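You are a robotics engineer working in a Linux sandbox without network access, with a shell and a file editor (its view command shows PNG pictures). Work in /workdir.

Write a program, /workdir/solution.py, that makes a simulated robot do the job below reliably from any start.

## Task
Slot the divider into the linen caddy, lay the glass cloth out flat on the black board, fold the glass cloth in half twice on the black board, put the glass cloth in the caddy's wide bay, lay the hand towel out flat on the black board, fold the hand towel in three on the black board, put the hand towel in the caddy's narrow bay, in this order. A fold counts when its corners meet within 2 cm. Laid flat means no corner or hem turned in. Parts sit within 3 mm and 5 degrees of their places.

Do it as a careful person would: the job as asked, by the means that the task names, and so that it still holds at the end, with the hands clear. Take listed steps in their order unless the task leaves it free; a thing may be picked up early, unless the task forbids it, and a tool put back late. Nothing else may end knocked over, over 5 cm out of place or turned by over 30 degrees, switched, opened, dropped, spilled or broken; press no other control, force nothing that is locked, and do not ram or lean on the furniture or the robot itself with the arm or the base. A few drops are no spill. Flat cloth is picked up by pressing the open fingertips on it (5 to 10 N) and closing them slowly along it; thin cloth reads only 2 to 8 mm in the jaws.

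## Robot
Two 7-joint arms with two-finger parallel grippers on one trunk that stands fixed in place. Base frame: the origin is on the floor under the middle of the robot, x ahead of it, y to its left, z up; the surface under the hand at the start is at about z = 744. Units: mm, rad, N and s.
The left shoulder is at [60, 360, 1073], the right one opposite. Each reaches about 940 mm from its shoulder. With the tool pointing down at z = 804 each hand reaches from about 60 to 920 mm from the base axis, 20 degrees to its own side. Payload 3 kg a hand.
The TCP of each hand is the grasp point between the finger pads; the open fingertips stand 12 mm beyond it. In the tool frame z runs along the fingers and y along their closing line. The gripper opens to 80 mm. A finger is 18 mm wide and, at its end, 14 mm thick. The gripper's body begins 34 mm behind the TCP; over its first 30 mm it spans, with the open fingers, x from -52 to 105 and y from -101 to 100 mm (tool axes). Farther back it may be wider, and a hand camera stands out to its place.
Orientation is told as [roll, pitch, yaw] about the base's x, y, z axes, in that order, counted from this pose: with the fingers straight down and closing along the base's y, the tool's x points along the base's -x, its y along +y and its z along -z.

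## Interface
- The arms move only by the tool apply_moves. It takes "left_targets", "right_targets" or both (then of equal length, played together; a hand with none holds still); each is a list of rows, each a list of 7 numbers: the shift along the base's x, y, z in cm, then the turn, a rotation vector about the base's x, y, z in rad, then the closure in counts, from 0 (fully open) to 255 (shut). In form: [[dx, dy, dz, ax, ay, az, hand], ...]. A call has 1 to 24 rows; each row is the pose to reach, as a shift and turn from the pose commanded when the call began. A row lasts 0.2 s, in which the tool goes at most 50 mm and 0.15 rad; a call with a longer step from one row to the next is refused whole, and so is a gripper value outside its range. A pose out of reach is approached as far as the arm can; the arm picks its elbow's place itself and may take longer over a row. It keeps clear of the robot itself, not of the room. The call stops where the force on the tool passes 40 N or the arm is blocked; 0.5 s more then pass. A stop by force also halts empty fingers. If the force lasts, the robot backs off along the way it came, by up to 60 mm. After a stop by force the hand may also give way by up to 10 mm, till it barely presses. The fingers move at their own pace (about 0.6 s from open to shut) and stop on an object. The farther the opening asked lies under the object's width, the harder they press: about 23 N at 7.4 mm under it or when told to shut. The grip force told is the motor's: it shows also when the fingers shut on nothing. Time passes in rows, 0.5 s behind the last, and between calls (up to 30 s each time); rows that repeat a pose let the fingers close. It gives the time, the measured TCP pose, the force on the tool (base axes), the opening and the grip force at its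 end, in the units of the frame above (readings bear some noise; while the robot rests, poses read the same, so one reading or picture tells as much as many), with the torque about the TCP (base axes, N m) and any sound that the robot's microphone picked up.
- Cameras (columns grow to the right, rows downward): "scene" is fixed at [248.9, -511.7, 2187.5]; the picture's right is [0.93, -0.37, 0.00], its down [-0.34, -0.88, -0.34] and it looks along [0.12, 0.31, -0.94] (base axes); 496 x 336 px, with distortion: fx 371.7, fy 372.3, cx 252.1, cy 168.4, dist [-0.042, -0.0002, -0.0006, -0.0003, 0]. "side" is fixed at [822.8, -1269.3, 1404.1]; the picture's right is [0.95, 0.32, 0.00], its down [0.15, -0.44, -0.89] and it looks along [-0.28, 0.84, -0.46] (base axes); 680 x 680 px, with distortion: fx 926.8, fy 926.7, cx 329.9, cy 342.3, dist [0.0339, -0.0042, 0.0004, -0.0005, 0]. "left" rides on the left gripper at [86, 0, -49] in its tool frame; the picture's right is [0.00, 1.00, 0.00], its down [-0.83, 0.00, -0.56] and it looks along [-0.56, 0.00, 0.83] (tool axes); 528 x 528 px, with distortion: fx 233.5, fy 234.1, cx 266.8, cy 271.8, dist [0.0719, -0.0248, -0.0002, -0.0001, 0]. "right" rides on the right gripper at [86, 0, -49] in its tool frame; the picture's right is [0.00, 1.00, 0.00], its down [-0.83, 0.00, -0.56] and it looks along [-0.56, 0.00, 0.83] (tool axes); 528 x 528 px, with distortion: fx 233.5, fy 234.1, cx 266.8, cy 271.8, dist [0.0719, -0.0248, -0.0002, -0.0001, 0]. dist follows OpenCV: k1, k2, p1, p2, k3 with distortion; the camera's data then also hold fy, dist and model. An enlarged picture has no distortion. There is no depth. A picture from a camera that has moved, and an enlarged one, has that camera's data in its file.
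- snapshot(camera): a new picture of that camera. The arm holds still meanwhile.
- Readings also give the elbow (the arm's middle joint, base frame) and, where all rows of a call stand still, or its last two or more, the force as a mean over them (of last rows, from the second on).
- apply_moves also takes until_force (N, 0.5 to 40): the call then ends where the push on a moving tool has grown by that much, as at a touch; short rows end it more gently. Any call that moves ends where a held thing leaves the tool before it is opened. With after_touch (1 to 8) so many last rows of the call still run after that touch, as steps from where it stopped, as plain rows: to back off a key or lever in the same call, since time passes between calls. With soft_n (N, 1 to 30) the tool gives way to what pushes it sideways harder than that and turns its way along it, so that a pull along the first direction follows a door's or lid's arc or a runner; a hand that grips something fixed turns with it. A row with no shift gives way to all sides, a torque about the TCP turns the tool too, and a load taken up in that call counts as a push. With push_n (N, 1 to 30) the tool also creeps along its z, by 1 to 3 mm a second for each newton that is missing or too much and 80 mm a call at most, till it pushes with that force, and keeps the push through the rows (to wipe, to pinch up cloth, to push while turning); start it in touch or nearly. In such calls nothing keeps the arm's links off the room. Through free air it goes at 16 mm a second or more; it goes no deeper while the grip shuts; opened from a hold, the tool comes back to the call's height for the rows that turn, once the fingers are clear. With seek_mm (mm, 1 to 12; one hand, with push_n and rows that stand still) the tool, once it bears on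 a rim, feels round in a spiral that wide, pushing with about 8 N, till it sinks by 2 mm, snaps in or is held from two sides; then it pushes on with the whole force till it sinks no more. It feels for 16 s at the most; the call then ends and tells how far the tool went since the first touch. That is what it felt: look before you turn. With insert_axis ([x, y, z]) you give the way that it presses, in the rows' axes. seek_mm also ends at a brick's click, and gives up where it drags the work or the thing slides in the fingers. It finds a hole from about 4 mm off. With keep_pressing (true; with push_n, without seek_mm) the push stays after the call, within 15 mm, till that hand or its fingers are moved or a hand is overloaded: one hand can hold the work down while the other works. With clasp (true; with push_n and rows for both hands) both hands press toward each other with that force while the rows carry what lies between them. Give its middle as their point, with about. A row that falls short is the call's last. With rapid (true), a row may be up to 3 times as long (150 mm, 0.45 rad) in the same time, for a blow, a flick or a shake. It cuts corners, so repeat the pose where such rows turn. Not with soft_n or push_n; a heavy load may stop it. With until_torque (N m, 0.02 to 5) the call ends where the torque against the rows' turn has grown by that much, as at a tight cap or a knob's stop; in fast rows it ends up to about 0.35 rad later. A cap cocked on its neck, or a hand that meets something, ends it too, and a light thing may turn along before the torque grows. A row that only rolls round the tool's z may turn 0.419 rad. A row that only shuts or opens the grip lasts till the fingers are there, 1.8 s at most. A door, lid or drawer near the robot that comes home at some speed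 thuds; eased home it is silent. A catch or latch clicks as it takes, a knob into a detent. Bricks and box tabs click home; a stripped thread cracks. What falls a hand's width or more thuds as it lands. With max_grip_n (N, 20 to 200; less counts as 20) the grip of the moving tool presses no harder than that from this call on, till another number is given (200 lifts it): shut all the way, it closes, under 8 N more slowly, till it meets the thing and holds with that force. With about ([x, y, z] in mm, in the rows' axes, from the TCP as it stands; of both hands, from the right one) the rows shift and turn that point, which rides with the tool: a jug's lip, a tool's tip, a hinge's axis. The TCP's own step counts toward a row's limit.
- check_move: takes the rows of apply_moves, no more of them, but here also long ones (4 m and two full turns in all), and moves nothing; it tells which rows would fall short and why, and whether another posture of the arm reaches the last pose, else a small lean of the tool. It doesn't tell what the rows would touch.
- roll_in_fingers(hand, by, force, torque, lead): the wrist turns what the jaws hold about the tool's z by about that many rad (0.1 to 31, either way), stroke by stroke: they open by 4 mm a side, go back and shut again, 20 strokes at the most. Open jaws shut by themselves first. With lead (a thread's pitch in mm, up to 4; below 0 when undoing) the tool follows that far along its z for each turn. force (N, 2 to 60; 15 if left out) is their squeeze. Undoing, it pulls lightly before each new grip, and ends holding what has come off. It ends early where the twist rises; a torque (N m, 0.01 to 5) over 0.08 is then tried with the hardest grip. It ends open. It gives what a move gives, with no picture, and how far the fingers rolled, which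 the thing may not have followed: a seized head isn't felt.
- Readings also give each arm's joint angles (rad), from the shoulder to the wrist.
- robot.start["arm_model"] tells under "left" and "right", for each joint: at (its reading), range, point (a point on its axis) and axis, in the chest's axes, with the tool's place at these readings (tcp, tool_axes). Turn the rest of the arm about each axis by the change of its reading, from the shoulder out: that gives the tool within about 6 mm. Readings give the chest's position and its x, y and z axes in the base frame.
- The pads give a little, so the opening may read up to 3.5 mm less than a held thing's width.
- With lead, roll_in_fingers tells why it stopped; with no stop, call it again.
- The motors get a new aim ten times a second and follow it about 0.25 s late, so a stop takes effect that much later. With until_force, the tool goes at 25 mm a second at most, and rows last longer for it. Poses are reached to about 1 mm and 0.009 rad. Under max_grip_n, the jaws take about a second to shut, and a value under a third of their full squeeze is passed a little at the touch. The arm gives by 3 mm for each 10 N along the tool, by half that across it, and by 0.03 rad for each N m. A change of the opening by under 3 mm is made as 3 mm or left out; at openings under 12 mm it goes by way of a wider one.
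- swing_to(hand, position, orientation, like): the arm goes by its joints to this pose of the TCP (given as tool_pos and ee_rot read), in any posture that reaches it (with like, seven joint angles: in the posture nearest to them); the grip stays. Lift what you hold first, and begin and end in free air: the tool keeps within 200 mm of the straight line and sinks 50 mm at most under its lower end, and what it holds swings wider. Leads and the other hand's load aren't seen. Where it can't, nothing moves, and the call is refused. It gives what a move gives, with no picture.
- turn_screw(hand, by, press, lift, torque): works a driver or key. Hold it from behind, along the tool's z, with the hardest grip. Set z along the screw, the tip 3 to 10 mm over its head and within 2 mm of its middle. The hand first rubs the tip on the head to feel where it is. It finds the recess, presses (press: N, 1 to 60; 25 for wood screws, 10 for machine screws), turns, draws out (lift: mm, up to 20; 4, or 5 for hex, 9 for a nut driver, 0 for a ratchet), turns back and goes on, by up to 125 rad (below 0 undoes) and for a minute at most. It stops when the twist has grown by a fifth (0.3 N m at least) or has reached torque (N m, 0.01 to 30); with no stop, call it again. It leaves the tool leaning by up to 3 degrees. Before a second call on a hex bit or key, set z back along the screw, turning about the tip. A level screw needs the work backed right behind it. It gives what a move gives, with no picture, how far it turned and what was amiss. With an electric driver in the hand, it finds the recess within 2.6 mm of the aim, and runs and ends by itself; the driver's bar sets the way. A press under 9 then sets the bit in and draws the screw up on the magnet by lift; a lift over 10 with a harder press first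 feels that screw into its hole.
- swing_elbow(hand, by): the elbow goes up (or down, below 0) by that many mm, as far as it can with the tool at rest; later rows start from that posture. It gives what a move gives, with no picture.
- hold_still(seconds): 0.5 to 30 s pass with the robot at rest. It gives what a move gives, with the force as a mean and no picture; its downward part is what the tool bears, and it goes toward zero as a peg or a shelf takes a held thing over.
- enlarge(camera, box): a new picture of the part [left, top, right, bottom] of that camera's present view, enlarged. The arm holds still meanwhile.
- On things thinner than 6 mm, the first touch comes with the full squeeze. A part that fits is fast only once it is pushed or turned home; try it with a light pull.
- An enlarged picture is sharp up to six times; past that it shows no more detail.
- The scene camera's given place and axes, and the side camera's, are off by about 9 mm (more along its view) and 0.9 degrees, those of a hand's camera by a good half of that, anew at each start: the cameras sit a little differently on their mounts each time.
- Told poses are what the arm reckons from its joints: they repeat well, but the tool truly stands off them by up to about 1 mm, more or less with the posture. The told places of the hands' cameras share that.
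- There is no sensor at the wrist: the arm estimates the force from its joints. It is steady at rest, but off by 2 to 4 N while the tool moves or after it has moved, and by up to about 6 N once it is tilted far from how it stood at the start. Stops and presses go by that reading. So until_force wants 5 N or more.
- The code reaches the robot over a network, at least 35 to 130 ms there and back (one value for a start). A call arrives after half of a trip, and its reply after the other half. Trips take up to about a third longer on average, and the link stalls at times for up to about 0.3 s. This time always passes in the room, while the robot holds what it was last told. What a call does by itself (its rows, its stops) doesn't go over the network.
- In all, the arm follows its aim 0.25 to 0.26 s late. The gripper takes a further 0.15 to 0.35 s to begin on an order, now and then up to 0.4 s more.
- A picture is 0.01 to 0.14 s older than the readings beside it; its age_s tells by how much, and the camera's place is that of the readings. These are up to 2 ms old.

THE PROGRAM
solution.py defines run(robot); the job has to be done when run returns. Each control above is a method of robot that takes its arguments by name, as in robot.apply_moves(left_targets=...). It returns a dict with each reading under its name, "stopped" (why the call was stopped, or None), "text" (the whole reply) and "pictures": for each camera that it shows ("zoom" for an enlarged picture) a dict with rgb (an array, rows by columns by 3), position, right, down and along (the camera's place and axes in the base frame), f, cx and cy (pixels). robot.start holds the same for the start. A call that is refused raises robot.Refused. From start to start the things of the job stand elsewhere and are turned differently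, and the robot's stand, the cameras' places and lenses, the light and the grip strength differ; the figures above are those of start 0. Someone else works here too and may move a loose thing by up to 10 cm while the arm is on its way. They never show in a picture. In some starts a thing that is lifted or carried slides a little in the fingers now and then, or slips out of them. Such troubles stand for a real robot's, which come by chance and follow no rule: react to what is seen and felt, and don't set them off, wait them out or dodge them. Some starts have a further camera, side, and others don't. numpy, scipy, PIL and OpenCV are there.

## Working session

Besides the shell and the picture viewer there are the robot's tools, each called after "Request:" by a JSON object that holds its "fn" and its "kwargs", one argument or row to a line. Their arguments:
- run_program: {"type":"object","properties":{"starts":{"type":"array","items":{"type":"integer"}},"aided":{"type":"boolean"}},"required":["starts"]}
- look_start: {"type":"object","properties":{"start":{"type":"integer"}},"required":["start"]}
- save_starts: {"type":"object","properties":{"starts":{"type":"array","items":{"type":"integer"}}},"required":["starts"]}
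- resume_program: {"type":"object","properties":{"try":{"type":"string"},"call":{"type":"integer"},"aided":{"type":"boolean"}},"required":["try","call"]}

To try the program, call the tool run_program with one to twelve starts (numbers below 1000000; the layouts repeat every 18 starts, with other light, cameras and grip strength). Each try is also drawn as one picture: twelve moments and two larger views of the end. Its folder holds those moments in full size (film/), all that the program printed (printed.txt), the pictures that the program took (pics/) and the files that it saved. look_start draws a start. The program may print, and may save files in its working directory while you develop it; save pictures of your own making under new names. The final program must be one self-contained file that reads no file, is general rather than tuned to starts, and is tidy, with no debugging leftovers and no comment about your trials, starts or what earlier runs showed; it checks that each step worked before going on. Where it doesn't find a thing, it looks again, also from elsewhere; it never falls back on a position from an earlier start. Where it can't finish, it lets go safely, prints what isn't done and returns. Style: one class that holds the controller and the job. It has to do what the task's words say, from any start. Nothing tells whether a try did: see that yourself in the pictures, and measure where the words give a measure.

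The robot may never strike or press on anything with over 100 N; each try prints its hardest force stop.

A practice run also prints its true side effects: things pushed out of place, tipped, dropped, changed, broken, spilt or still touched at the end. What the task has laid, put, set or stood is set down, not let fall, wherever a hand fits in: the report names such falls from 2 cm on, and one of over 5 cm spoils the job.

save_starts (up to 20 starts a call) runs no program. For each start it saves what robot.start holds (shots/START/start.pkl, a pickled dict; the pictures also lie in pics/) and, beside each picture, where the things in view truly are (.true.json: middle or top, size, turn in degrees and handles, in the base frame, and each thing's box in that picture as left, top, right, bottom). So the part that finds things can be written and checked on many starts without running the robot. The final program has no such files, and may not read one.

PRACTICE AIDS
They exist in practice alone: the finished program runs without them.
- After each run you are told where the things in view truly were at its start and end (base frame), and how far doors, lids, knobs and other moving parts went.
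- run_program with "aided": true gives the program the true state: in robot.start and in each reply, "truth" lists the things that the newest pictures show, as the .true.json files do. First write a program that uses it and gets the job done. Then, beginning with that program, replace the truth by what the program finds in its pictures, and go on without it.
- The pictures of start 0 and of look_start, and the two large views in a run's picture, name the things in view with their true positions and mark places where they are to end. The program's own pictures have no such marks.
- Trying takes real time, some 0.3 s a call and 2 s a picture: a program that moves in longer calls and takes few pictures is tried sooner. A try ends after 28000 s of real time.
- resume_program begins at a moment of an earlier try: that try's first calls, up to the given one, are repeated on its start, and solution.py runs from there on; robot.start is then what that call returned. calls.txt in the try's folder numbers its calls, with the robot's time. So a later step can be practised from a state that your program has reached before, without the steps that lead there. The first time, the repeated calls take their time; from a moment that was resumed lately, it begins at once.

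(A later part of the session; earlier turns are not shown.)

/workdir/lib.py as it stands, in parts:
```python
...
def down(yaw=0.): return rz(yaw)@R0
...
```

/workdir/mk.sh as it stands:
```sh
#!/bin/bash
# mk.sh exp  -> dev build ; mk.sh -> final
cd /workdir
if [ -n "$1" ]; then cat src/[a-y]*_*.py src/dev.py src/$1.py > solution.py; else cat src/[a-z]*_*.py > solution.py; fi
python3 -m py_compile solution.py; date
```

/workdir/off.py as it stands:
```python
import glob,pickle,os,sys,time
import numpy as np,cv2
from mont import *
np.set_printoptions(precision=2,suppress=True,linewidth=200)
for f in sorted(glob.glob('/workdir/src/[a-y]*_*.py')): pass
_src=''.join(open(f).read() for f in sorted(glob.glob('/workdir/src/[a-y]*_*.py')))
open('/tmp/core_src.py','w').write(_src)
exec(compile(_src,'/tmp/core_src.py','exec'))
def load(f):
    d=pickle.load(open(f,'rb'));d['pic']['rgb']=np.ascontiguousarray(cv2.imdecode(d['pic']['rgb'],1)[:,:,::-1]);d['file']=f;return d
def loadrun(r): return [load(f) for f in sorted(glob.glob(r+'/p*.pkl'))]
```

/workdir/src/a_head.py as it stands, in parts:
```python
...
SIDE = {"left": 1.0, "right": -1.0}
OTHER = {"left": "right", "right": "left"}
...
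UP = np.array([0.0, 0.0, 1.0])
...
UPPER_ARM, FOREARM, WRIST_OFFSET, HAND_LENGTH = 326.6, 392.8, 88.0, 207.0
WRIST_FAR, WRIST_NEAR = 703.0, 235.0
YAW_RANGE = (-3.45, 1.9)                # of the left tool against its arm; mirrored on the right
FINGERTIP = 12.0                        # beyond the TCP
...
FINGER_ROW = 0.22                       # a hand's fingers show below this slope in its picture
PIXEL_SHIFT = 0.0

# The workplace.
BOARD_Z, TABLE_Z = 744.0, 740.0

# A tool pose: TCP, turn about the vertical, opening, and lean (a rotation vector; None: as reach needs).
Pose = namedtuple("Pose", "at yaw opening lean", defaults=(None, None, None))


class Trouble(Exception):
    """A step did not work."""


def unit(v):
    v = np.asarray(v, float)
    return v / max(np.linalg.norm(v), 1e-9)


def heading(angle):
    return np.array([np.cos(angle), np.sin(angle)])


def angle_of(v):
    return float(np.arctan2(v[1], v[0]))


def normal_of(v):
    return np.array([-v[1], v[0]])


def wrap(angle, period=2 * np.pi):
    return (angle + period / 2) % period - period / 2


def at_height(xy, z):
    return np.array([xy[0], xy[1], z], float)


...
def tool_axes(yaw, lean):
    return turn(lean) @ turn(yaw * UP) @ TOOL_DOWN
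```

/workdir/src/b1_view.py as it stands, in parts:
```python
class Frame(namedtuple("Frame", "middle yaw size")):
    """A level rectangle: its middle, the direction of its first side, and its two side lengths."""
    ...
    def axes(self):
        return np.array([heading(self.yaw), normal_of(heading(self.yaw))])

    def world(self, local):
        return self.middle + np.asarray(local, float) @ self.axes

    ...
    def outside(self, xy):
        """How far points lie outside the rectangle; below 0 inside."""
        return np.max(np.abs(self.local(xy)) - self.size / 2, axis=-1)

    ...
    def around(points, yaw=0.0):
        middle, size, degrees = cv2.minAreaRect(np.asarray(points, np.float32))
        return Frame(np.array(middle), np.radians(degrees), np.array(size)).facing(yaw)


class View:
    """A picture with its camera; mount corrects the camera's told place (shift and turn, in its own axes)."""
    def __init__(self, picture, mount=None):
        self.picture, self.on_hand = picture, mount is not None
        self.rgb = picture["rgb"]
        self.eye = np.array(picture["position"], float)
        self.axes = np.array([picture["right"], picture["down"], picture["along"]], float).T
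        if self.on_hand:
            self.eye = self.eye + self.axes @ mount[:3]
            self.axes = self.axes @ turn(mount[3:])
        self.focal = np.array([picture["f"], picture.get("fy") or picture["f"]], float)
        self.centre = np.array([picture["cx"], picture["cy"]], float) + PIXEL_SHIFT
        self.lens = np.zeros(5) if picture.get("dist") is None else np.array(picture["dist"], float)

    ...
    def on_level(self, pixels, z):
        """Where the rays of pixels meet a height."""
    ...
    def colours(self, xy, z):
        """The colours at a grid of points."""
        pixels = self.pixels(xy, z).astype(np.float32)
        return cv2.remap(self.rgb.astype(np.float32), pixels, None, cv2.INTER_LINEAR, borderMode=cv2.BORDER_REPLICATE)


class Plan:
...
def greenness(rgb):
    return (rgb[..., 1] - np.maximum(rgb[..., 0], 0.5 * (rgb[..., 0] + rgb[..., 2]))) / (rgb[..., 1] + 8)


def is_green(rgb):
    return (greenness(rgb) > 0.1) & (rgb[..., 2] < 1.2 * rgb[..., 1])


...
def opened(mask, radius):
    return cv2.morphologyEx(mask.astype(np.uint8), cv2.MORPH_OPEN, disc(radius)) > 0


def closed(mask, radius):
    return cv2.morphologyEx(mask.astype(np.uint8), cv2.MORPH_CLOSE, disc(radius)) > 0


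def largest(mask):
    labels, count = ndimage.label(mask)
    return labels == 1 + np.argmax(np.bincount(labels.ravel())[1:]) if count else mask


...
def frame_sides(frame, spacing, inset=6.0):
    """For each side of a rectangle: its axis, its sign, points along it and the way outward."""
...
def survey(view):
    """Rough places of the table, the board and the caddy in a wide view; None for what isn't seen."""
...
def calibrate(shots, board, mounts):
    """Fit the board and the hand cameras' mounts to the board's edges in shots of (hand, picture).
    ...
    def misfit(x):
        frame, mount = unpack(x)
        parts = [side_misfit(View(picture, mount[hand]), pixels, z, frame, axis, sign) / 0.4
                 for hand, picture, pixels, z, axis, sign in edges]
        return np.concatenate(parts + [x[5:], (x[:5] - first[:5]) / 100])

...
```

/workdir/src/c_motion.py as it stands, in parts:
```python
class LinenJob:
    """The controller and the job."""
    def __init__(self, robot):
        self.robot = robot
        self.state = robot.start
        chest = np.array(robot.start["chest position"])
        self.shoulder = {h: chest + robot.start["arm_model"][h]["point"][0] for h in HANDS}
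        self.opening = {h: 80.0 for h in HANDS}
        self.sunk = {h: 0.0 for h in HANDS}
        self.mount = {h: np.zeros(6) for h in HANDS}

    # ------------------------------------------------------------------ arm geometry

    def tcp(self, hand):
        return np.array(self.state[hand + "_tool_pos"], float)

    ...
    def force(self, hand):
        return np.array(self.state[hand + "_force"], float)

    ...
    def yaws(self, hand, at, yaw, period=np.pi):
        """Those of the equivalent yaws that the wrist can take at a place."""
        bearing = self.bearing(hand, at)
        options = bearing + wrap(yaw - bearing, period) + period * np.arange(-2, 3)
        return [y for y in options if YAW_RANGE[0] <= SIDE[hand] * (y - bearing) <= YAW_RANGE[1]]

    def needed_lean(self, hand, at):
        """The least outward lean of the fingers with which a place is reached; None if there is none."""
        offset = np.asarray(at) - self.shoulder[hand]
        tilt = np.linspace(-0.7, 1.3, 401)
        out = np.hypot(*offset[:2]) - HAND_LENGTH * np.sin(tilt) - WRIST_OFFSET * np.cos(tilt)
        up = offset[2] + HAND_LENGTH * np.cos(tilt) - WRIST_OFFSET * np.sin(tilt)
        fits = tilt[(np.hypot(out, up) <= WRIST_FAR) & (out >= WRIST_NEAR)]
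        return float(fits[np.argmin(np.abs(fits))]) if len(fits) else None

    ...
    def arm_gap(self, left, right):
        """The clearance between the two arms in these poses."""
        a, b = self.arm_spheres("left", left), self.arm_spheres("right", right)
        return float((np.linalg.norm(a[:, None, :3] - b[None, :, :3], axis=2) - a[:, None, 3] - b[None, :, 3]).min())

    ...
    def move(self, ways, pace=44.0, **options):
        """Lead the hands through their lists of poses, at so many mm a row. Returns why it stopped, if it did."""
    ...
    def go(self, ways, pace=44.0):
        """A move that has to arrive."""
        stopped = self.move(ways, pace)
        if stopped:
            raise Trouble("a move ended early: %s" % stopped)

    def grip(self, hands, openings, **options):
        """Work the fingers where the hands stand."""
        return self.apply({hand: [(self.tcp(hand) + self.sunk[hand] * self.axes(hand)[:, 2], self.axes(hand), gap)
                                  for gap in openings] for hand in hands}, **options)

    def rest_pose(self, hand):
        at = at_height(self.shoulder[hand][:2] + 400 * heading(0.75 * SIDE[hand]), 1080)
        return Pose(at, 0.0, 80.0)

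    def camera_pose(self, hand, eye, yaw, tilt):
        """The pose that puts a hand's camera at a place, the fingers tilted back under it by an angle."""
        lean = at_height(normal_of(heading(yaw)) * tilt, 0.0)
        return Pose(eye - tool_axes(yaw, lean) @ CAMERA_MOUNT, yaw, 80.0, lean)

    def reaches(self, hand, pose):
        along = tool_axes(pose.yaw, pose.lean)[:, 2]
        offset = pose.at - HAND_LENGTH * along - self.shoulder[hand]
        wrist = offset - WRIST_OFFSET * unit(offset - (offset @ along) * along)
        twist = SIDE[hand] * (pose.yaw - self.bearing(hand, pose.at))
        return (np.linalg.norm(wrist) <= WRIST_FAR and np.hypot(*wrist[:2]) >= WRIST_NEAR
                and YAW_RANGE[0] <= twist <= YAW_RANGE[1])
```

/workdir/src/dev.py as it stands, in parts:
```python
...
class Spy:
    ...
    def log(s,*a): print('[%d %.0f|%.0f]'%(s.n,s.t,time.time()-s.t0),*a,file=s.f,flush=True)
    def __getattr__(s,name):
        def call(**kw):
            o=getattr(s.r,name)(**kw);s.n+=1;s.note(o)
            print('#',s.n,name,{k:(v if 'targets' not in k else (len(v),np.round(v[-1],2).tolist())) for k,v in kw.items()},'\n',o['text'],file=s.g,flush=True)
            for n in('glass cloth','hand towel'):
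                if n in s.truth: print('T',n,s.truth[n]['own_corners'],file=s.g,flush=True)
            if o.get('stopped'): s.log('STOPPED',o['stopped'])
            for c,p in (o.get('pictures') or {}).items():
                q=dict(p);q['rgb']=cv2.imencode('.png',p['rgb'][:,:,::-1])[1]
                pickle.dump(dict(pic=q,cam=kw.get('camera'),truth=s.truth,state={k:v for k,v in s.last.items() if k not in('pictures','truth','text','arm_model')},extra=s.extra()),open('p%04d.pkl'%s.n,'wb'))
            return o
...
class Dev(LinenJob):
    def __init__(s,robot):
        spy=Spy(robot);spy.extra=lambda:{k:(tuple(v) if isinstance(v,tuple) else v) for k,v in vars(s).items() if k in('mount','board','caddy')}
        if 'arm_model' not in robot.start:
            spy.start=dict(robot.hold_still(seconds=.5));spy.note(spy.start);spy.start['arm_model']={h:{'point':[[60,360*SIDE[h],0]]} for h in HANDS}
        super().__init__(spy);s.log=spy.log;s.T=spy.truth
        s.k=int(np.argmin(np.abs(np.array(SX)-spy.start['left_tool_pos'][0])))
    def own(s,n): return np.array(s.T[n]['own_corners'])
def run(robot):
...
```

View /workdir/view/a.png

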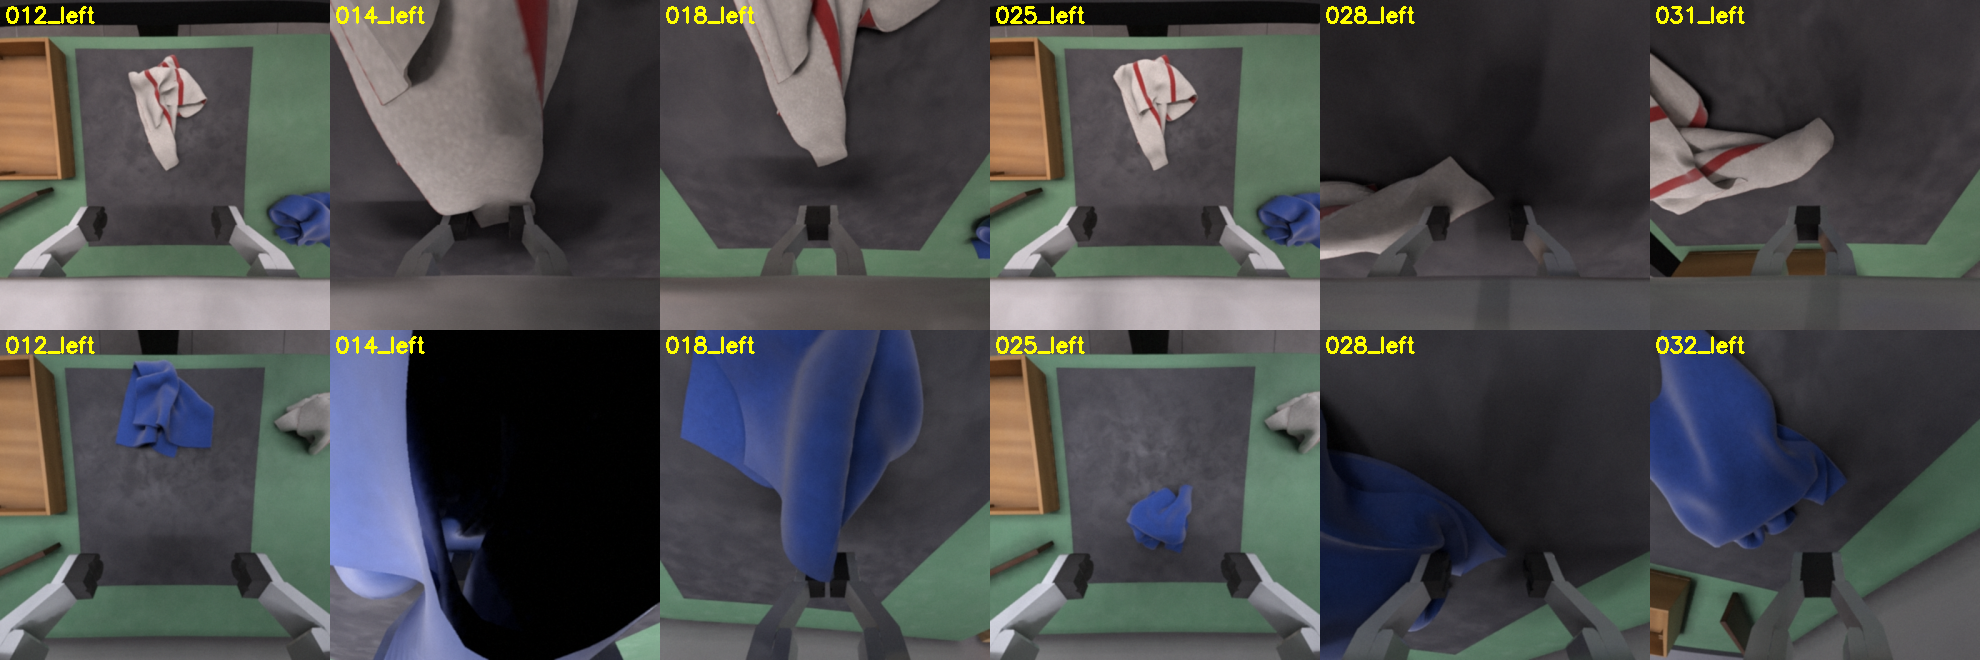

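```bash
cd /workdir; python3 - <<'E'
s=open('src/a_head.py').read()
s=s.replace("PIXEL_SHIFT = 0.0\n","")
s=s.replace("WRIST_FAR, WRIST_NEAR = 703.0, 235.0","WRIST_FAR, WRIST_NEAR, WRIST_OUT = 705.0, 255.0, 150.0")
s=s.replace("BOARD_Z, TABLE_Z = 744.0, 740.0\n",'''BOARD_Z, TABLE_Z = 744.0, 740.0
RIM_Z, CADDY_FLOOR_Z, CADDY_WALL = 795.0, 746.0, 6.0
DIVIDER_LENGTH, DIVIDER_THICKNESS, DIVIDER_HEIGHT = 288.0, 12.0, 52.0

# A cloth: its sides, and how high one layer holds a pressing finger.
Cloth = namedtuple("Cloth", "name long short layer")
GLASS_CLOTH = Cloth("glass cloth", 420.0, 300.0, 1.5)
HAND_TOWEL = Cloth("hand towel", 360.0, 250.0, 3.5)
''')
s=s.replace('''

class Trouble''','''
# A tip of a cloth's outline: its place, the way into the cloth, and how likely it is a true corner.
Tip = namedtuple("Tip", "at inward trust")


class Trouble''')
open('src/a_head.py','w').write(s)
s=open('src/b1_view.py').read()
s=s.replace(" + PIXEL_SHIFT","")
open('src/b1_view.py','w').write(s)
s=open('src/c_motion.py').read()
s=s.replace("fits = tilt[(np.hypot(out, up) <= WRIST_FAR) & (out >= WRIST_NEAR)]","span = np.hypot(out, up)\n        fits = tilt[(span <= WRIST_FAR) & (span >= WRIST_NEAR) & (out >= WRIST_OUT)]")
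s=s.replace("return (np.linalg.norm(wrist) <= WRIST_FAR and np.hypot(*wrist[:2]) >= WRIST_NEAR","return (WRIST_NEAR <= np.linalg.norm(wrist) <= WRIST_FAR and np.hypot(*wrist[:2]) >= WRIST_OUT")
s=s.replace("        self.mount = {h: np.zeros(6) for h in HANDS}\n","        self.mount = {h: np.zeros(6) for h in HANDS}\n        self.table = self.board = self.caddy = None\n        self.heaps = {}\n")
open('src/c_motion.py','w').write(s)
s=open('src/dev.py').read()
s=s.replace("('mount','board','caddy')","('mount','board','caddy','table','heaps','slot')")
open('src/dev.py','w').write(s)
E
cat > src/b2_cloth.py <<'E'

def prism_mask(view, frame, low, high):
    """The pixels that a box with this footprint covers."""
    rim = np.vstack([points for _, _, points, _ in frame_sides(frame, 15.0, 0.0)])
    pixels = np.vstack([view.pixels(rim, z) for z in (low, high)])
    hull = cv2.convexHull(np.clip(pixels, -20000, 20000).round().astype(np.int32))
    return cv2.fillConvexPoly(np.zeros(view.rgb.shape[:2], np.uint8), hull, 1) > 0


def cloth_likeness(view, cloth, table):
    """For each pixel, above 0 where it has the cloth's colours."""
    rgb = cv2.GaussianBlur(view.rgb.astype(np.float32), (0, 0), 0.7)
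    red, green, blue = np.moveaxis(rgb, -1, 0)
    if cloth is HAND_TOWEL:
        return (blue - np.maximum(red, green)) / (blue + 12) - 0.22
    scarlet = (red - green - 2 * np.abs(green - blue)) / (red + 12) - 0.25
    top = is_green(rgb) & prism_mask(view, table, TABLE_Z, TABLE_Z)
    level = view.level if hasattr(view, "level") else np.percentile(green[top], 60)
    view.level = level
    pale = np.minimum(rgb.min(axis=-1) / level - 0.86, 3 * (0.24 - np.ptp(rgb, axis=-1) / (rgb.max(axis=-1) + 1)))
    pale = np.minimum(pale, 3 * (0.12 - greenness(rgb)))
    pink = np.minimum(red / level - 0.9, (red - green - 2 * np.abs(green - blue)) / (red + 12))
    return np.maximum(np.maximum(scarlet, pale), pink)


class Outline:
    """The outline of a lying cloth, anticlockwise in steps of 1 mm."""

    def __init__(self, points, whole):
        area = cv2.contourArea(points.astype(np.float32), oriented=True)
        loop = np.vstack([points, points[:1]])[::1 if area > 0 else -1]
        run = np.concatenate([[0], np.cumsum(np.linalg.norm(np.diff(loop, axis=0), axis=1))])
        self.points = np.stack([np.interp(np.arange(0, run[-1]), run, loop[:, k]) for k in (0, 1)], -1)
        self.area, self.whole = abs(area), whole
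        moments = cv2.moments(self.points.astype(np.float32))
        self.middle = np.array([moments["m10"], moments["m01"]]) / moments["m00"]

    @staticmethod
    def find(view, cloth, table, caddy):
        """The cloth's outline on the table, outside the caddy; None if the view doesn't show it."""
        likeness = cloth_likeness(view, cloth, table)
        allowed = prism_mask(view, table._replace(size=table.size - 20), TABLE_Z, TABLE_Z)
        allowed &= ~prism_mask(view, caddy._replace(size=caddy.size + 6), TABLE_Z, RIM_Z)
        height, width = allowed.shape
        last_row = min(view.centre[1] + FINGER_ROW * view.focal[1], height) if view.on_hand else height
        allowed[int(last_row):] = False
        likeness = cv2.resize(np.where(allowed, likeness, -0.3).astype(np.float32), None, fx=2, fy=2)
        mask = largest(opened(ndimage.binary_fill_holes(closed(opened(likeness > 0, 1), 3)), 2))
        if mask.sum() < 300:
            return None
        contour = max(cv2.findContours(mask.astype(np.uint8), cv2.RETR_EXTERNAL, cv2.CHAIN_APPROX_NONE)[0], key=len)
        pixels = ndimage.gaussian_filter1d(contour[:, 0] / 2 - 0.25, 1.5, axis=0, mode="wrap")
        whole = bool(np.all((pixels > 2) & (pixels < (width - 3, last_row - 3))))
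        outline = Outline(view.on_level(pixels, BOARD_Z + cloth.layer), whole)
        return outline if outline.area > 5000 else None

    def depth(self, xy):
        """How far inside the outline a point lies."""
        return cv2.pointPolygonTest(self.points.astype(np.float32), (float(xy[0]), float(xy[1])), True)

    def hem(self, index, way, length):
        """The line that fits the outline on one side of a point: a point, its direction, the worst misfit."""
        part = self.points[(index + way * np.arange(5, length)) % len(self.points)]
        middle = part.mean(axis=0)
        along = np.linalg.svd(part - middle, full_matrices=False)[2][0]
        along = along * np.sign(along @ (part[-1] - part[0]))
        return middle, along, float(np.abs((part - middle) @ normal_of(along)).max())

    def tips(self):
        """The outline's points; a true corner is sharp and square, between straight hems."""
        def bend(span):
            back, ahead = self.points - np.roll(self.points, span, 0), np.roll(self.points, -span, 0) - self.points
            return wrap(np.arctan2(*ahead.T[::-1]) - np.arctan2(*back.T[::-1]))

        sharp = bend(6) + bend(14)
        peaks = (sharp == ndimage.maximum_filter1d(sharp, 25, mode="wrap")) & (sharp > 1.2)
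        tips = []
        for index in np.flatnonzero(peaks):
            at = self.points[index]
            (first, one, rough_one), (second, two, rough_two) = self.hem(index, -1, 24), self.hem(index, 1, 24)
            angle = np.arccos(np.clip(one @ two, -1, 1))
            trust = 0.0
            if 0.7 < angle < 2.3:
                meet = first + one * np.linalg.solve(np.array([one, -two]).T, second - first)[0]
                blunt = np.linalg.norm(self.points - meet, axis=1).min()
                doubt = ((angle - np.pi / 2) / 0.25) ** 2 + (max(blunt - 1.8, 0) / 1.5) ** 2
                trust = float(np.exp(-doubt - (max(rough_one, rough_two) / 2.0) ** 2))
                at = meet if trust > 0.3 else at
            near = self.points[(index + np.array([-45, -30, 30, 45])) % len(self.points)]
            inward = unit(one + two) if trust > 0.5 else unit(near.mean(axis=0) - at)
            tips.append(Tip(at, inward, 0.1 + 0.85 * trust))
        return tips

    def rectangle(self, yaw):
        """The rectangle that fits best, its first side nearest to a direction, and the worst gap between the two."""
        frame = Frame.around(self.points, yaw)
        for _ in range(2):
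            local = frame.local(self.points)
            bounds, slopes = np.zeros((2, 2)), []
            for axis in (0, 1):
                for k, sign in enumerate((-1, 1)):
                    side = local[(sign * local[:, axis] > 0) & (np.abs(local[:, 1 - axis]) < 0.38 * frame.size[1 - axis])]
                    if len(side) < 10:
                        return frame, np.inf
                    slope, bounds[axis, k] = np.polyfit(side[:, 1 - axis], side[:, axis], 1)
                    slopes.append((slope if axis else -slope, len(side) ** 2))
            turned = np.average([s for s, _ in slopes], weights=[w for _, w in slopes])
            frame = Frame(frame.world(bounds.mean(axis=1)), frame.yaw + np.arctan(turned), np.diff(bounds).ravel())
        return frame, float(np.abs(frame.outside(self.points)).max())

E
cat > src/d_look.py <<'E'

    # ------------------------------------------------------------------ looking

    def picture(self, camera):
        return View(self.robot.snapshot(camera=camera)["pictures"][camera], self.mount.get(camera))

    def enlarged(self, camera, view, points, z, margin):
        """A closer view of the part of a view that holds these points."""
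        pixels = np.vstack([view.pixels(points + margin * heading(a), z) for a in np.arange(8) * np.pi / 4])
        limit = view.rgb.shape[1::-1]
        box = np.concatenate([np.clip(pixels.min(axis=0), 0, limit), np.clip(pixels.max(axis=0), 0, limit)])
        reply = self.robot.enlarge(camera=camera, box=[int(v) for v in box])
        return View(reply["pictures"]["zoom"], self.mount.get(camera))

    def view_pose(self, hand, target, height, twists=(0.0, 0.5, -0.5)):
        """A pose from which a hand's camera looks down on a place, and how far it has to stand off."""
        bearing = self.bearing(hand, target)
        for back in (0, -40, 40, -80, 80, -120, 120, -160, 160, 200, 240, 280, 320, 360, 400, 450, 500, 600):
            for tilt in (0.35, 0.2, 0.05):
                for yaw in bearing - SIDE[hand] * np.array(twists):
                    eye = target - heading(yaw) * height * np.tan(0.37 - tilt) - heading(bearing) * back
                    aside = back * np.cos(yaw - bearing) / height
                    pose = self.camera_pose(hand, at_height(eye, BOARD_Z + height), yaw, tilt - 0.8 * np.arctan(aside))
                    if self.reaches(hand, pose):
                        return pose, float(np.linalg.norm(eye - target))
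        raise Trouble("no view of a place from the %s hand" % hand)

    def travel(self, goals):
        """Take empty hands to poses by way of free air; a hand without one is parked."""
        goals = {hand: goals.get(hand) or self.rest_pose(hand) for hand in HANDS}
        now = {hand: self.pose(hand) for hand in HANDS}

        def high(pose):
            return pose._replace(at=np.maximum(pose.at, (-np.inf, -np.inf, TRAVEL_Z)), lean=None if pose.at[2] < TRAVEL_Z else pose.lean)

        def between(hand, t):
            a, b = high(now[hand]), high(goals[hand])
            return Pose(a.at + t * (b.at - a.at), a.yaw + t * (b.yaw - a.yaw))

        stages = [{h: high(now[h]) for h in HANDS}] if min(p.at[2] for p in now.values()) < TRAVEL_Z - 30 else []
        gaps = [self.arm_gap(between("left", t), between("right", t)) for t in np.linspace(0, 1, 11)]
        if min(gaps) < min(40, gaps[0] - 2, gaps[-1] - 2):
            stages.append({h: self.rest_pose(h)._replace(yaw=self.bearing(h, self.rest_pose(h).at) + now[h].yaw
                                                         - self.bearing(h, now[h].at)) for h in HANDS})
            stages.append({h: self.rest_pose(h)._replace(yaw=self.bearing(h, self.rest_pose(h).at) + goals[h].yaw
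                                                         - self.bearing(h, goals[h].at)) for h in HANDS})
        if min(p.at[2] for p in goals.values()) < TRAVEL_Z:
            stages.append({h: high(goals[h]) for h in HANDS})
        self.go({h: [stage[h] for stage in stages + [goals]] for h in HANDS}, 100.0)

    def look(self, hand, target, height, twists=(0.0, 0.5, -0.5)):
        self.travel({hand: self.view_pose(hand, target, height, twists)[0]})
        return self.picture(hand)

    def find_workplace(self):
        """Find table, board and caddy, and true up the hand cameras on the board's edges."""
        self.travel({})
        scene = self.picture("scene")
        self.table, self.board, self.caddy = survey(scene)
        if self.board is None or self.caddy is None:
            raise Trouble("the board or the caddy isn't seen")
        rough = self.board
        shots = []
        for hand, offset, height, twist in (("left", (0, 0), 430, 0.0), ("left", (-170, 170), 230, 1.2),
                                            ("left", (60, 190), 260, -1.0), ("right", (0, 0), 430, 0.0),
                                            ("right", (-170, 130), 220, 1.4), ("right", (170, -170), 220, 2.4),
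                                            ("right", (170, -170), 220, -1.2)):
            shots.append((hand, self.look(hand, rough.world(offset), height, (twist,)).picture))
        shots += [(hand, self.robot.start["pictures"][hand]) for hand in HANDS]
        self.board, self.mount, misfit = calibrate(shots, rough, self.mount)
        self.log("calibrated", self.board, self.mount, misfit)
        shift = self.board.corners()[2] - rough.corners()[2]
        self.table = self.table._replace(middle=self.table.middle + shift, yaw=self.board.yaw)
        self.caddy = Frame(self.board.world((-95, -433)), self.board.yaw, np.array([306.0, 374.0]))

    def find_cloth(self, cloth, near=None):
        """The cloth's outline, seen from above by a hand; it is sought near a place first, then everywhere."""
        places = [near, None] + [self.table.world((x, y)) for y in (450, 0, -450) for x in (-120, 120)]
        for place in places[near is None:]:
            if place is None:
                self.travel({})
                rough = Outline.find(self.picture("scene"), cloth, self.table, self.caddy)
                if rough is None:
                    continue
                place = rough.middle
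            for height in (470.0, 520.0, 560.0):
                hand = min(HANDS, key=lambda h: self.view_pose(h, place, height)[1]
                           + 0.05 * np.linalg.norm(place - self.shoulder[h][:2]))
                view = self.look(hand, place, height)
                outline = Outline.find(view, cloth, self.table, self.caddy)
                if outline is None:
                    break
                place = Frame.around(outline.points).middle
                if outline.whole:
                    close = self.enlarged(hand, view, outline.points, BOARD_Z, 25.0)
                    if hasattr(view, "level"):
                        close.level = view.level
                    return Outline.find(close, cloth, self.table, self.caddy) or outline
        raise Trouble("the %s isn't seen" % cloth.name)
E
cat > src/e_pinch.py <<'E'

    # ------------------------------------------------------------------ pinching cloth

    def surface(self, xy):
        return BOARD_Z if self.board.outside(xy) < 25 else TABLE_Z

    def clears(self, pose):
        """Whether gripper and camera keep off the table and the caddy's rim in a pose."""
        under = pose.at + UNDERSIDE @ tool_axes(pose.yaw, pose.lean).T
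        return bool(np.all(under[:, 2] > np.where(self.caddy.outside(under) < 6, RIM_Z + 1.5, BOARD_Z + 12)))

    def touch_poses(self, hand, xy, closing, z):
        """Poses with the fingertips level on a place, closing along a direction; they lean only where they must."""
        poses = []
        for yaw in self.yaws(hand, xy, angle_of(closing) - np.pi / 2):
            for pitch in np.outer(np.arange(8) * 0.06, (1, -1)).ravel()[1:]:
                lean = at_height(normal_of(heading(yaw)) * pitch, 0.0)
                at = at_height(xy, z + 9 * abs(np.sin(pitch))) - FINGERTIP * tool_axes(yaw, lean)[:, 2]
                pose = Pose(at, yaw, None, lean)
                if self.reaches(hand, pose) and self.clears(pose):
                    poses.append(pose)
                    break
        return poses

    def tip_poses(self, hand, tip):
        """Ways to pinch a tip of the cloth, each with how awkward it is."""
        xy = tip.at + TIP_DEPTH * tip.inward
        options = []
        for skew in (0.0, 0.4, -0.4, 0.8, -0.8):
            closing = heading(angle_of(tip.inward) + np.pi / 2 + skew)
            options += [(0.5 * abs(skew) + 3 * np.linalg.norm(pose.lean), pose._replace(opening=TIP_OPENING))
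                        for pose in self.touch_poses(hand, xy, closing, self.surface(xy) + 2)]
        return options

    def holds(self, hand):
        return self.opening[hand] == 0 and self.width(hand) > 0.45

    def pinch(self, poses, slack):
        """Press the open fingertips on the cloth, from slack mm above the poses on, and close them along it."""
        self.travel({h: p._replace(at=p.at + 70 * UP) for h, p in poses.items()})
        self.move({h: [p._replace(at=p.at + (slack + 12) * UP), p._replace(at=p.at + slack * UP)] for h, p in poses.items()}, 30.0)
        opening = max(p.opening for p in poses.values())
        stopped = self.grip(poses, [opening] * int(3 + slack / 3) + list(np.linspace(opening, 0, 7)[1:]), push_n=7.0)
        if stopped:
            self.grip(poses, [0.0])
        self.log("pinched", [(h, self.tcp(h), self.width(h), self.state[h + "_finger_force"]) for h in poses])

    def let_go(self, hands, away=(0.0, 0.0)):
        """Open the fingers and draw them off the cloth."""
        self.grip(hands, [20.0, 45.0])
        self.move({h: [Pose(self.tcp(h) + at_height(away, 35)), Pose(self.tcp(h) + at_height(away, 110))] for h in hands})
E
cat > src/f_spread.py <<'E'

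    # ------------------------------------------------------------------ spreading

    def room(self, xy, cloth):
        """How far points are from the table's edge, the caddy and the other cloth."""
        gaps = [25 - self.table.outside(xy), self.caddy.outside(xy)]
        gaps += [heap.outside(xy) for other, heap in self.heaps.items() if other != cloth.name]
        return np.min(gaps, axis=0)

    def strain(self, hand, xy):
        """How far points on the table lie outside the ring in which a hand works upright."""
        span = np.linalg.norm(xy - self.shoulder[hand][:2], axis=-1)
        return np.maximum(span - 760, 0) + np.maximum(345 - span, 0)

    def plan_place(self, cloth, depth, width, on_board):
        """Where to lay a sheet: its first side leads away from the robot, and each hand reaches its two corners."""
        ticks = np.arange(-200, 201, 4.0)
        middles = self.board.world(np.stack(np.meshgrid(ticks, ticks), -1).reshape(-1, 1, 2))
        best = None
        for turned in np.arange(-3, 9) * 0.1:
            sheet = Frame(np.zeros(2), self.board.yaw + turned, np.array([depth, width]))
            corners = middles + sheet.corners()
            grips = middles + sheet._replace(size=sheet.size - 40).corners()
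            rim = np.concatenate([corners, (corners + np.roll(corners, 1, axis=1)) / 2], axis=1)
            overhang = self.board.outside(corners)
            cost = (self.strain("right", grips[:, :2]).sum(axis=1) + self.strain("left", grips[:, 2:]).sum(axis=1)
                    + 0.3 * np.maximum(60 - self.room(rim, cloth), 0).max(axis=1)
                    + (0.02 if on_board else 0.001) * (np.maximum(overhang + 25, 0) ** 2).sum(axis=1)
                    + (10 * np.maximum(overhang, 0).sum(axis=1) if on_board else
                       np.maximum(40 - self.room(rim, cloth), 0).sum(axis=1))
                    + 0.03 * np.linalg.norm(middles[:, 0] - self.board.middle, axis=1) + 15 * abs(turned))
            if best is None or cost.min() < best[0]:
                best = cost.min(), sheet._replace(middle=middles[np.argmin(cost), 0])
        return best[1]

    def plan_trail(self, cloth, hand, length):
        """Where one hand starts and ends drawing the cloth out, so that each end comes to lie by one hand."""
        ticks = np.arange(-300, 301, 20.0)
        middles = self.board.world(np.stack(np.meshgrid(ticks, ticks), -1).reshape(-1, 1, 2))
        best = None
        for turned in np.arange(0, 8) * 0.1:
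            way = SIDE[hand] * normal_of(heading(self.board.yaw + turned))
            line = middles + np.linspace(-length / 2, length / 2, 7)[:, None] * way
            start = line[:, 0] - 70 * way
            cost = (self.strain(hand, line[:, -1]) + self.strain(OTHER[hand], line[:, 0])
                    + 3 * np.maximum(np.linalg.norm(start - self.shoulder[hand][:2], axis=1) - 840, 0)
                    + np.maximum(110 - self.room(line, cloth), 0).sum(axis=1) + np.maximum(50 - self.room(start, cloth), 0)
                    + 0.2 * np.linalg.norm(middles[:, 0] - self.board.middle, axis=1) + 20 * turned)
            k = np.argmin(cost)
            if best is None or cost[k] < best[0]:
                best = cost[k], start[k], line[k, -1]
        return best[1:]

    def trail(self, cloth, hand, pose):
        """Lift the cloth by one tip and draw it out; the end that trails is a corner. Returns hints at corners."""
        self.pinch({hand: pose}, 12.0)
        self.move({hand: [Pose(self.tcp(hand) + 100 * UP)]})
        if not self.holds(hand):
            return None
        length = np.hypot(cloth.long, cloth.short) - TIP_DEPTH
        start, end = self.plan_trail(cloth, hand, length)
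        top = BOARD_Z + length + 20
        twist = np.clip(pose.yaw - self.bearing(hand, pose.at), -1.2, 1.2)
        points = [at_height(0.8 * pose.at[:2] + 0.2 * start, top - 100), at_height(start, top),
                  at_height(start, top - 40), at_height(end + 0.15 * (start - end), BOARD_Z + 70), at_height(end, BOARD_Z + 28)]
        way = [Pose(at, self.bearing(hand, at) + twist) for at in points]
        if not self.move({hand: way[:2]}) and self.holds(hand):
            self.dbg("hang")
            self.move({hand: way[2:]}, 40.0)
        self.set_down([hand], 15 * unit(end - start))
        return end, unit(start - end)

    def set_down(self, hands, away=(0.0, 0.0)):
        """Lower what the hands still hold to the table, then let go."""
        if any(self.holds(h) and self.tcp(h)[2] > BOARD_Z + 60 for h in hands):
            self.move({h: [Pose(at_height(self.tcp(h), RIM_Z - 10))] for h in hands}, 35.0)
        self.let_go(hands, away)

    def pair_way(self, poses, middle, facing, height):
        """The way of two hands, at a steady distance, from their pinches to where the cloth hangs between them."""
        first = {h: poses[h].at[:2] for h in HANDS}
        centre, across = (first["left"] + first["right"]) / 2, first["left"] - first["right"]
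        swing = wrap(facing + np.pi / 2 - angle_of(across))
        ways = {h: [] for h in HANDS}
        for t, rise in ((0.0, 0.25), (0.15, 0.65), (0.4, 0.9), (0.7, 1.0), (1.0, 1.0)):
            for h in HANDS:
                at = centre + t * (middle - centre) + SIDE[h] * np.linalg.norm(across) / 2 * heading(angle_of(across) + t * swing)
                bearing = self.bearing(h, at)
                yaw = bearing + SIDE[h] * np.clip(SIDE[h] * (poses[h].yaw + t * swing - bearing), YAW_RANGE[0] + 0.4 * t, YAW_RANGE[1] - 0.4 * t)
                ways[h].append(Pose(at_height(at, BOARD_Z + rise * height), yaw))
        return ways, max(abs(ways[h][-1].yaw - poses[h].yaw - swing) for h in HANDS) + 0.3 * abs(swing)

    def plan_pair(self, tips, middle, facing, height):
        """How to take two tips, one in each hand: awkwardness, pinch poses and way up; None if it can't be done."""
        choices = []
        for left, right in (tips, tips[::-1]):
            if (left.at - right.at) @ normal_of(heading(facing)) > -0.3 * np.linalg.norm(left.at - right.at):
                rights = self.tip_poses("right", right)
                for cost_left, pose_left in self.tip_poses("left", left):
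                    for cost_right, pose_right in rights:
                        poses = {"left": pose_left, "right": pose_right}
                        ways, cost = self.pair_way(poses, middle, facing, height)
                        choices.append((cost + cost_left + cost_right, poses, ways))
        for cost, poses, ways in sorted(choices, key=lambda c: c[0]):
            if all(self.needed_lean(h, p.at) is not None for h in HANDS for p in ways[h]) and all(
                    self.arm_gap(*pair) > 12 for pair in [poses.values(), *zip(*ways.values())]):
                return cost, poses, ways
        return None

    def pull_taut(self, limit):
        """Part the hands until the cloth between them pulls; returns their distance."""
        across = self.tcp("left") - self.tcp("right")
        gain = (limit - np.linalg.norm(across)) / 2
        if gain > 0:
            self.move({h: [Pose(self.tcp(h) + SIDE[h] * gain * unit(across))] for h in HANDS}, max(4.0, gain / 23.5), until_force=5.0)
        span = np.linalg.norm(self.tcp("left") - self.tcp("right"))
        self.log("taut", span, [(self.force(h), self.width(h)) for h in HANDS])
        return float(span)

    def lay(self, cloth, place, span):
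        """Lay the cloth that hangs between the hands on a place, drawing it away from the robot."""
        depth = place.size[0] - 20
        end = place.size[0] / 2 - 20
        profile = [(end - depth - LAY_DRAG, depth + 35), (end - depth - LAY_DRAG + 30, depth), (end - 70, 60), (end, 24)]

        def way(part):
            return {h: [Pose(at_height(place.world((x, SIDE[h] * span / 2)), BOARD_Z + z)) for x, z in part] for h in HANDS}

        if not self.move(way(profile[:1])):
            self.dbg("before lay")
            self.move(way(profile[1:]), 35.0)
        self.set_down(HANDS, 15 * place.axes[0])

    def hang_out(self, cloth, poses, ways):
        """Lift the cloth by two tips, pull it taut and lay it down. Returns hints at corners."""
        self.pinch(poses, 9.0)
        self.move({h: ways[h][:1] for h in HANDS})
        if not all(map(self.holds, HANDS)) or self.move({h: ways[h][1:] for h in HANDS}):
            self.set_down(HANDS)
            return None
        diagonal = np.hypot(cloth.long, cloth.short)
        span = self.pull_taut(diagonal - 30) - 8
        self.dbg("taut")
        if not all(map(self.holds, HANDS)):
            self.set_down(HANDS)
            return None
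        if span > (cloth.long + diagonal) / 2 - 55:
            place = self.plan_place(cloth, cloth.long * cloth.short / diagonal + 20, span + 40, False)
        elif span > (cloth.long + cloth.short) / 2 - 50:
            place = self.plan_place(cloth, cloth.short, cloth.long, True)
        else:
            place = self.plan_place(cloth, cloth.long, cloth.short, False)
        self.log("lay", place)
        self.lay(cloth, place, span)
        return place

    def lies_flat(self, cloth, outline):
        """The cloth's rectangle if it lies flat with all its corners and hems out, else None."""
        frame, gap = outline.rectangle(self.board.yaw)
        short, long = np.sort(frame.size)
        corners = max(np.linalg.norm(outline.points - corner, axis=1).min() for corner in frame.corners())
        self.log("flat?", frame, gap, corners, outline.area / cloth.long / cloth.short)
        if gap < 9 and corners < 12 and abs(long - cloth.long) < 25 and abs(short - cloth.short) < 25:
            return frame
        return None

    def spread(self, cloth):
        """Lay a cloth out flat on the board; returns its rectangle."""
        near, ends, missed = None, [], []
        home = self.plan_place(cloth, cloth.short, cloth.long, True)
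        for attempt in range(self.tries):
            outline = self.find_cloth(cloth, near)
            sheet = self.lies_flat(cloth, outline)
            tips = outline.tips()
            for way, trust in ends:
                k = max(range(len(tips)), key=lambda i: tips[i].at @ way + 25 * tips[i].trust)
                tips[k] = tips[k]._replace(trust=max(tips[k].trust, trust))
            tips = [t._replace(trust=t.trust * 0.5 ** sum(np.linalg.norm(t.at - m) < 50 for m in missed)) for t in tips]
            self.dbg("look", outline=outline.points, tips=[tuple(t) for t in tips], cloth=cloth.name)
            if sheet is not None and sheet.size[1] > sheet.size[0]:
                return sheet
            pairs = []
            for i, one in enumerate(tips):
                for two in tips[:i]:
                    apart = np.linalg.norm(one.at - two.at)
                    fit = 1.0 if -60 < apart - cloth.long < 15 else 0.3 + 0.3 * min(apart / cloth.long, 1)
                    if apart > 170 and one.trust * two.trust > 0.3:
                        pairs.append((one.trust * two.trust * fit, one, two))
            plans = []
            for worth, *pair in sorted(pairs, key=lambda p: -p[0])[:5]:
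                plan = self.plan_pair(pair, home.world((-cloth.short / 2, 0)), home.yaw, cloth.long + 10)
                if plan:
                    plans.append((worth * np.exp(-0.25 * plan[0]), *plan[1:]))
            ends = []
            if plans:
                worth, poses, ways = max(plans, key=lambda p: p[0])
                self.dbg("pair", worth=worth, poses={h: tuple(p) for h, p in poses.items()})
                place = self.hang_out(cloth, poses, ways)
                if place is None:
                    missed += [p.at[:2] for p in poses.values()]
                    near = outline.middle
                else:
                    missed, near = [], place.middle
                    ends = [(unit(place.axes[0] + side * place.axes[1]), 0.6) for side in (-1, 1)]
                continue
            options = [(tip.trust + 0.002 * np.linalg.norm(tip.at - outline.middle) - 0.3 * cost
                        - 0.03 * abs(pose.yaw - self.bearing(hand, pose.at)) - 0.002 * self.strain(hand, self.board.middle), hand, pose, tip)
                       for tip in tips for hand in HANDS for cost, pose in self.tip_poses(hand, tip)]
            if not options:
                raise Trouble("no part of the %s can be pinched" % cloth.name)
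            worth, hand, pose, tip = max(options, key=lambda o: o[0])
            self.dbg("single", worth=worth, poses={hand: tuple(pose)})
            laid = self.trail(cloth, hand, pose)
            if laid is None:
                missed.append(pose.at[:2])
                near = outline.middle
            else:
                end, way = laid
                missed, near = [], end + way * cloth.long / 2
                ends = [(way, 0.75), (-way, tip.trust)]
        raise Trouble("the %s would not lie flat" % cloth.name)
E
python3 - <<'E'
s=open('src/a_head.py').read()
s=s.replace("\n# The workplace.",'''UNDERSIDE = np.array([[x, y, -34.0] for x in (-52, -10, 34) for y in np.linspace(-101, 101, 15)]
                     + [[x, y, -34.0] for x in (66, 86, 105) for y in (-22, 0, 22)])    # of gripper and camera

# The workplace.''')
s=s.replace("\n# A cloth: its",'''
# Handling.
TRAVEL_Z = 890.0
TIP_DEPTH, TIP_OPENING = 30.0, 48.0
LAY_DRAG = 70.0

# A cloth: its''')
open('src/a_head.py','w').write(s)
s=open('src/dev.py').read()
s=s.replace("    def own(s,n)",'''    tries=7;cur='glass cloth';sidepics=('taut',)
    def dbg(s,tag,**kw):
        t=s.T.get(s.cur)
        s.log('DBG',tag,{k:(round(v,2) if isinstance(v,float) else v) for k,v in kw.items() if k in('worth',)},*( (np.array(t['own_corners']).astype(int).tolist(),t['lies_open']) if t else ()))
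        pickle.dump(dict(tag=tag,n=s.robot.n,truth=t,**kw),open('d%04d_%s.pkl'%(s.robot.n,tag.replace(' ','_')),'wb'))
        if tag in s.sidepics:
            try: s.robot.snapshot(camera='side')
            except Exception: pass
    def own(s,n)''')
open('src/dev.py','w').write(s)
E
cat > src/e4.py <<'E'
class Exp(Dev):
    tries=6
    def main(s):
        s.find_workplace()
        s.log('board err',s.board.middle-s.T['black board']['top'][:2])
        cloth,other=(GLASS_CLOTH,HAND_TOWEL) if s.k%2==0 else (HAND_TOWEL,GLASS_CLOTH)
        s.cur=cloth.name
        s.heaps[other.name]=Frame.around(np.array(s.T[other.name]['corners'])[:,:2])
        s.robot.extra=lambda:{k:(tuple(v) if isinstance(v,tuple) else v) for k,v in vars(s).items() if k in('mount','board','caddy','table')}
        s.log('FLAT',s.spread(cloth))
E
sed -i "s/,'table','heaps','slot')/,'table','slot')/" src/dev.py
mkdir -p exp; mv src/e3.py src/e4.py exp/; sed -i 's#src/\$1.py#exp/$1.py#' mk.sh; bash mk.sh e4
cat > t2.py <<'E'
from off import *
import json
class R: pass
r=R();r.start=pickle.load(open('shots/0/start.pkl','rb'))
ims=[]
for run,cloth,bd in[('004_start0',GLASS_CLOTH,(525,28)),('004_start10',HAND_TOWEL,(525,-72))]:
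  j=LinenJob(r);j.log=print
  j.board=Frame(np.array(bd,float),0.,np.array([520.,440]));j.table=Frame(j.board.middle+[55,-58],0.,np.array([690.,1400]));j.caddy=Frame(j.board.world((-95,-433)),0.,np.array([306.,374]))
  for f in sorted(glob.glob(f'runs/{run}/pics/*left.png'))[1::3]+[f'runs/{run}/pics/000_scene.png']:
    p=json.load(open(f[:-3]+'json'));p['rgb']=cv2.imread(f)[:,:,::-1].copy()
    v=View(p,None if 'scene' in f else np.zeros(6));t0=time.time();o=Outline.find(v,cloth,j.table,j.caddy);tips=o.tips()
    print(o.area,o.whole,[round(t.trust,2) for t in tips],j.lies_flat(cloth,o),time.time()-t0)
    home=j.plan_place(cloth,cloth.short,cloth.long,True);print(home,time.time()-t0,j.plan_trail(cloth,'left',480))
    a=max(tips,key=lambda t:t.at[0]);b=min(tips,key=lambda t:t.at[0])
    pl=j.plan_pair([a,b],home.world((-150,0)),0,430);print(pl and pl[0],time.time()-t0)
print(j.view_pose('left',j.board.middle,470),j.view_pose('right',j.board.middle,470))
E
python3 t2.py | cut -c1-220 | sed 's/array//g; s/np.float64//g' | tail -12
```

```text
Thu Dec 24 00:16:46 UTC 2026
14030.42309834448 False [0.11, 0.2, 0.13, 0.1] None 0.1729886531829834
Frame(middle=([525., -72.]), yaw=(0.0), size=([250., 360.])) 0.8666455745697021 (([ 525., -262.]), ([525., 288.]))
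None 1.0983803272247314
flat? Frame(middle=([427.42, -80.97]), yaw=(0.3032374640812134), size=([190.18, 141.74])) 29.713362759068076 41.3343019846855 0.2949117693639089
26542.0592427518 True [0.1, 0.1, 0.46, 0.27, 0.83] None 0.19294214248657227
Frame(middle=([525., -72.]), yaw=(0.0), size=([250., 360.])) 0.8169643878936768 (([ 525., -262.]), ([525., 288.]))
None 1.31923508644104
flat? Frame(middle=([692.87, 357.58]), yaw=(0.23609826914215018), size=([137.5 , 221.15])) 31.48581393652944 44.2723888451943 0.3196008494943329
28764.076454489958 True [0.13, 0.1, 0.34, 0.21] None 0.09507322311401367
Frame(middle=([525., -72.]), yaw=(0.0), size=([250., 360.])) 0.7146439552307129 (([ 525., -262.]), ([525., 288.]))
None 0.7831642627716064
(Pose(at=([ 520.66,  -67.96, 1149.87]), yaw=(-0.7485100095506787), opening=80.0, lean=([0.14, 0.15, 0.  ])), 80.67870641996707) (Pose(at=([ 571.69,  -43.07, 1139.42]), yaw=(0.5546849859
```

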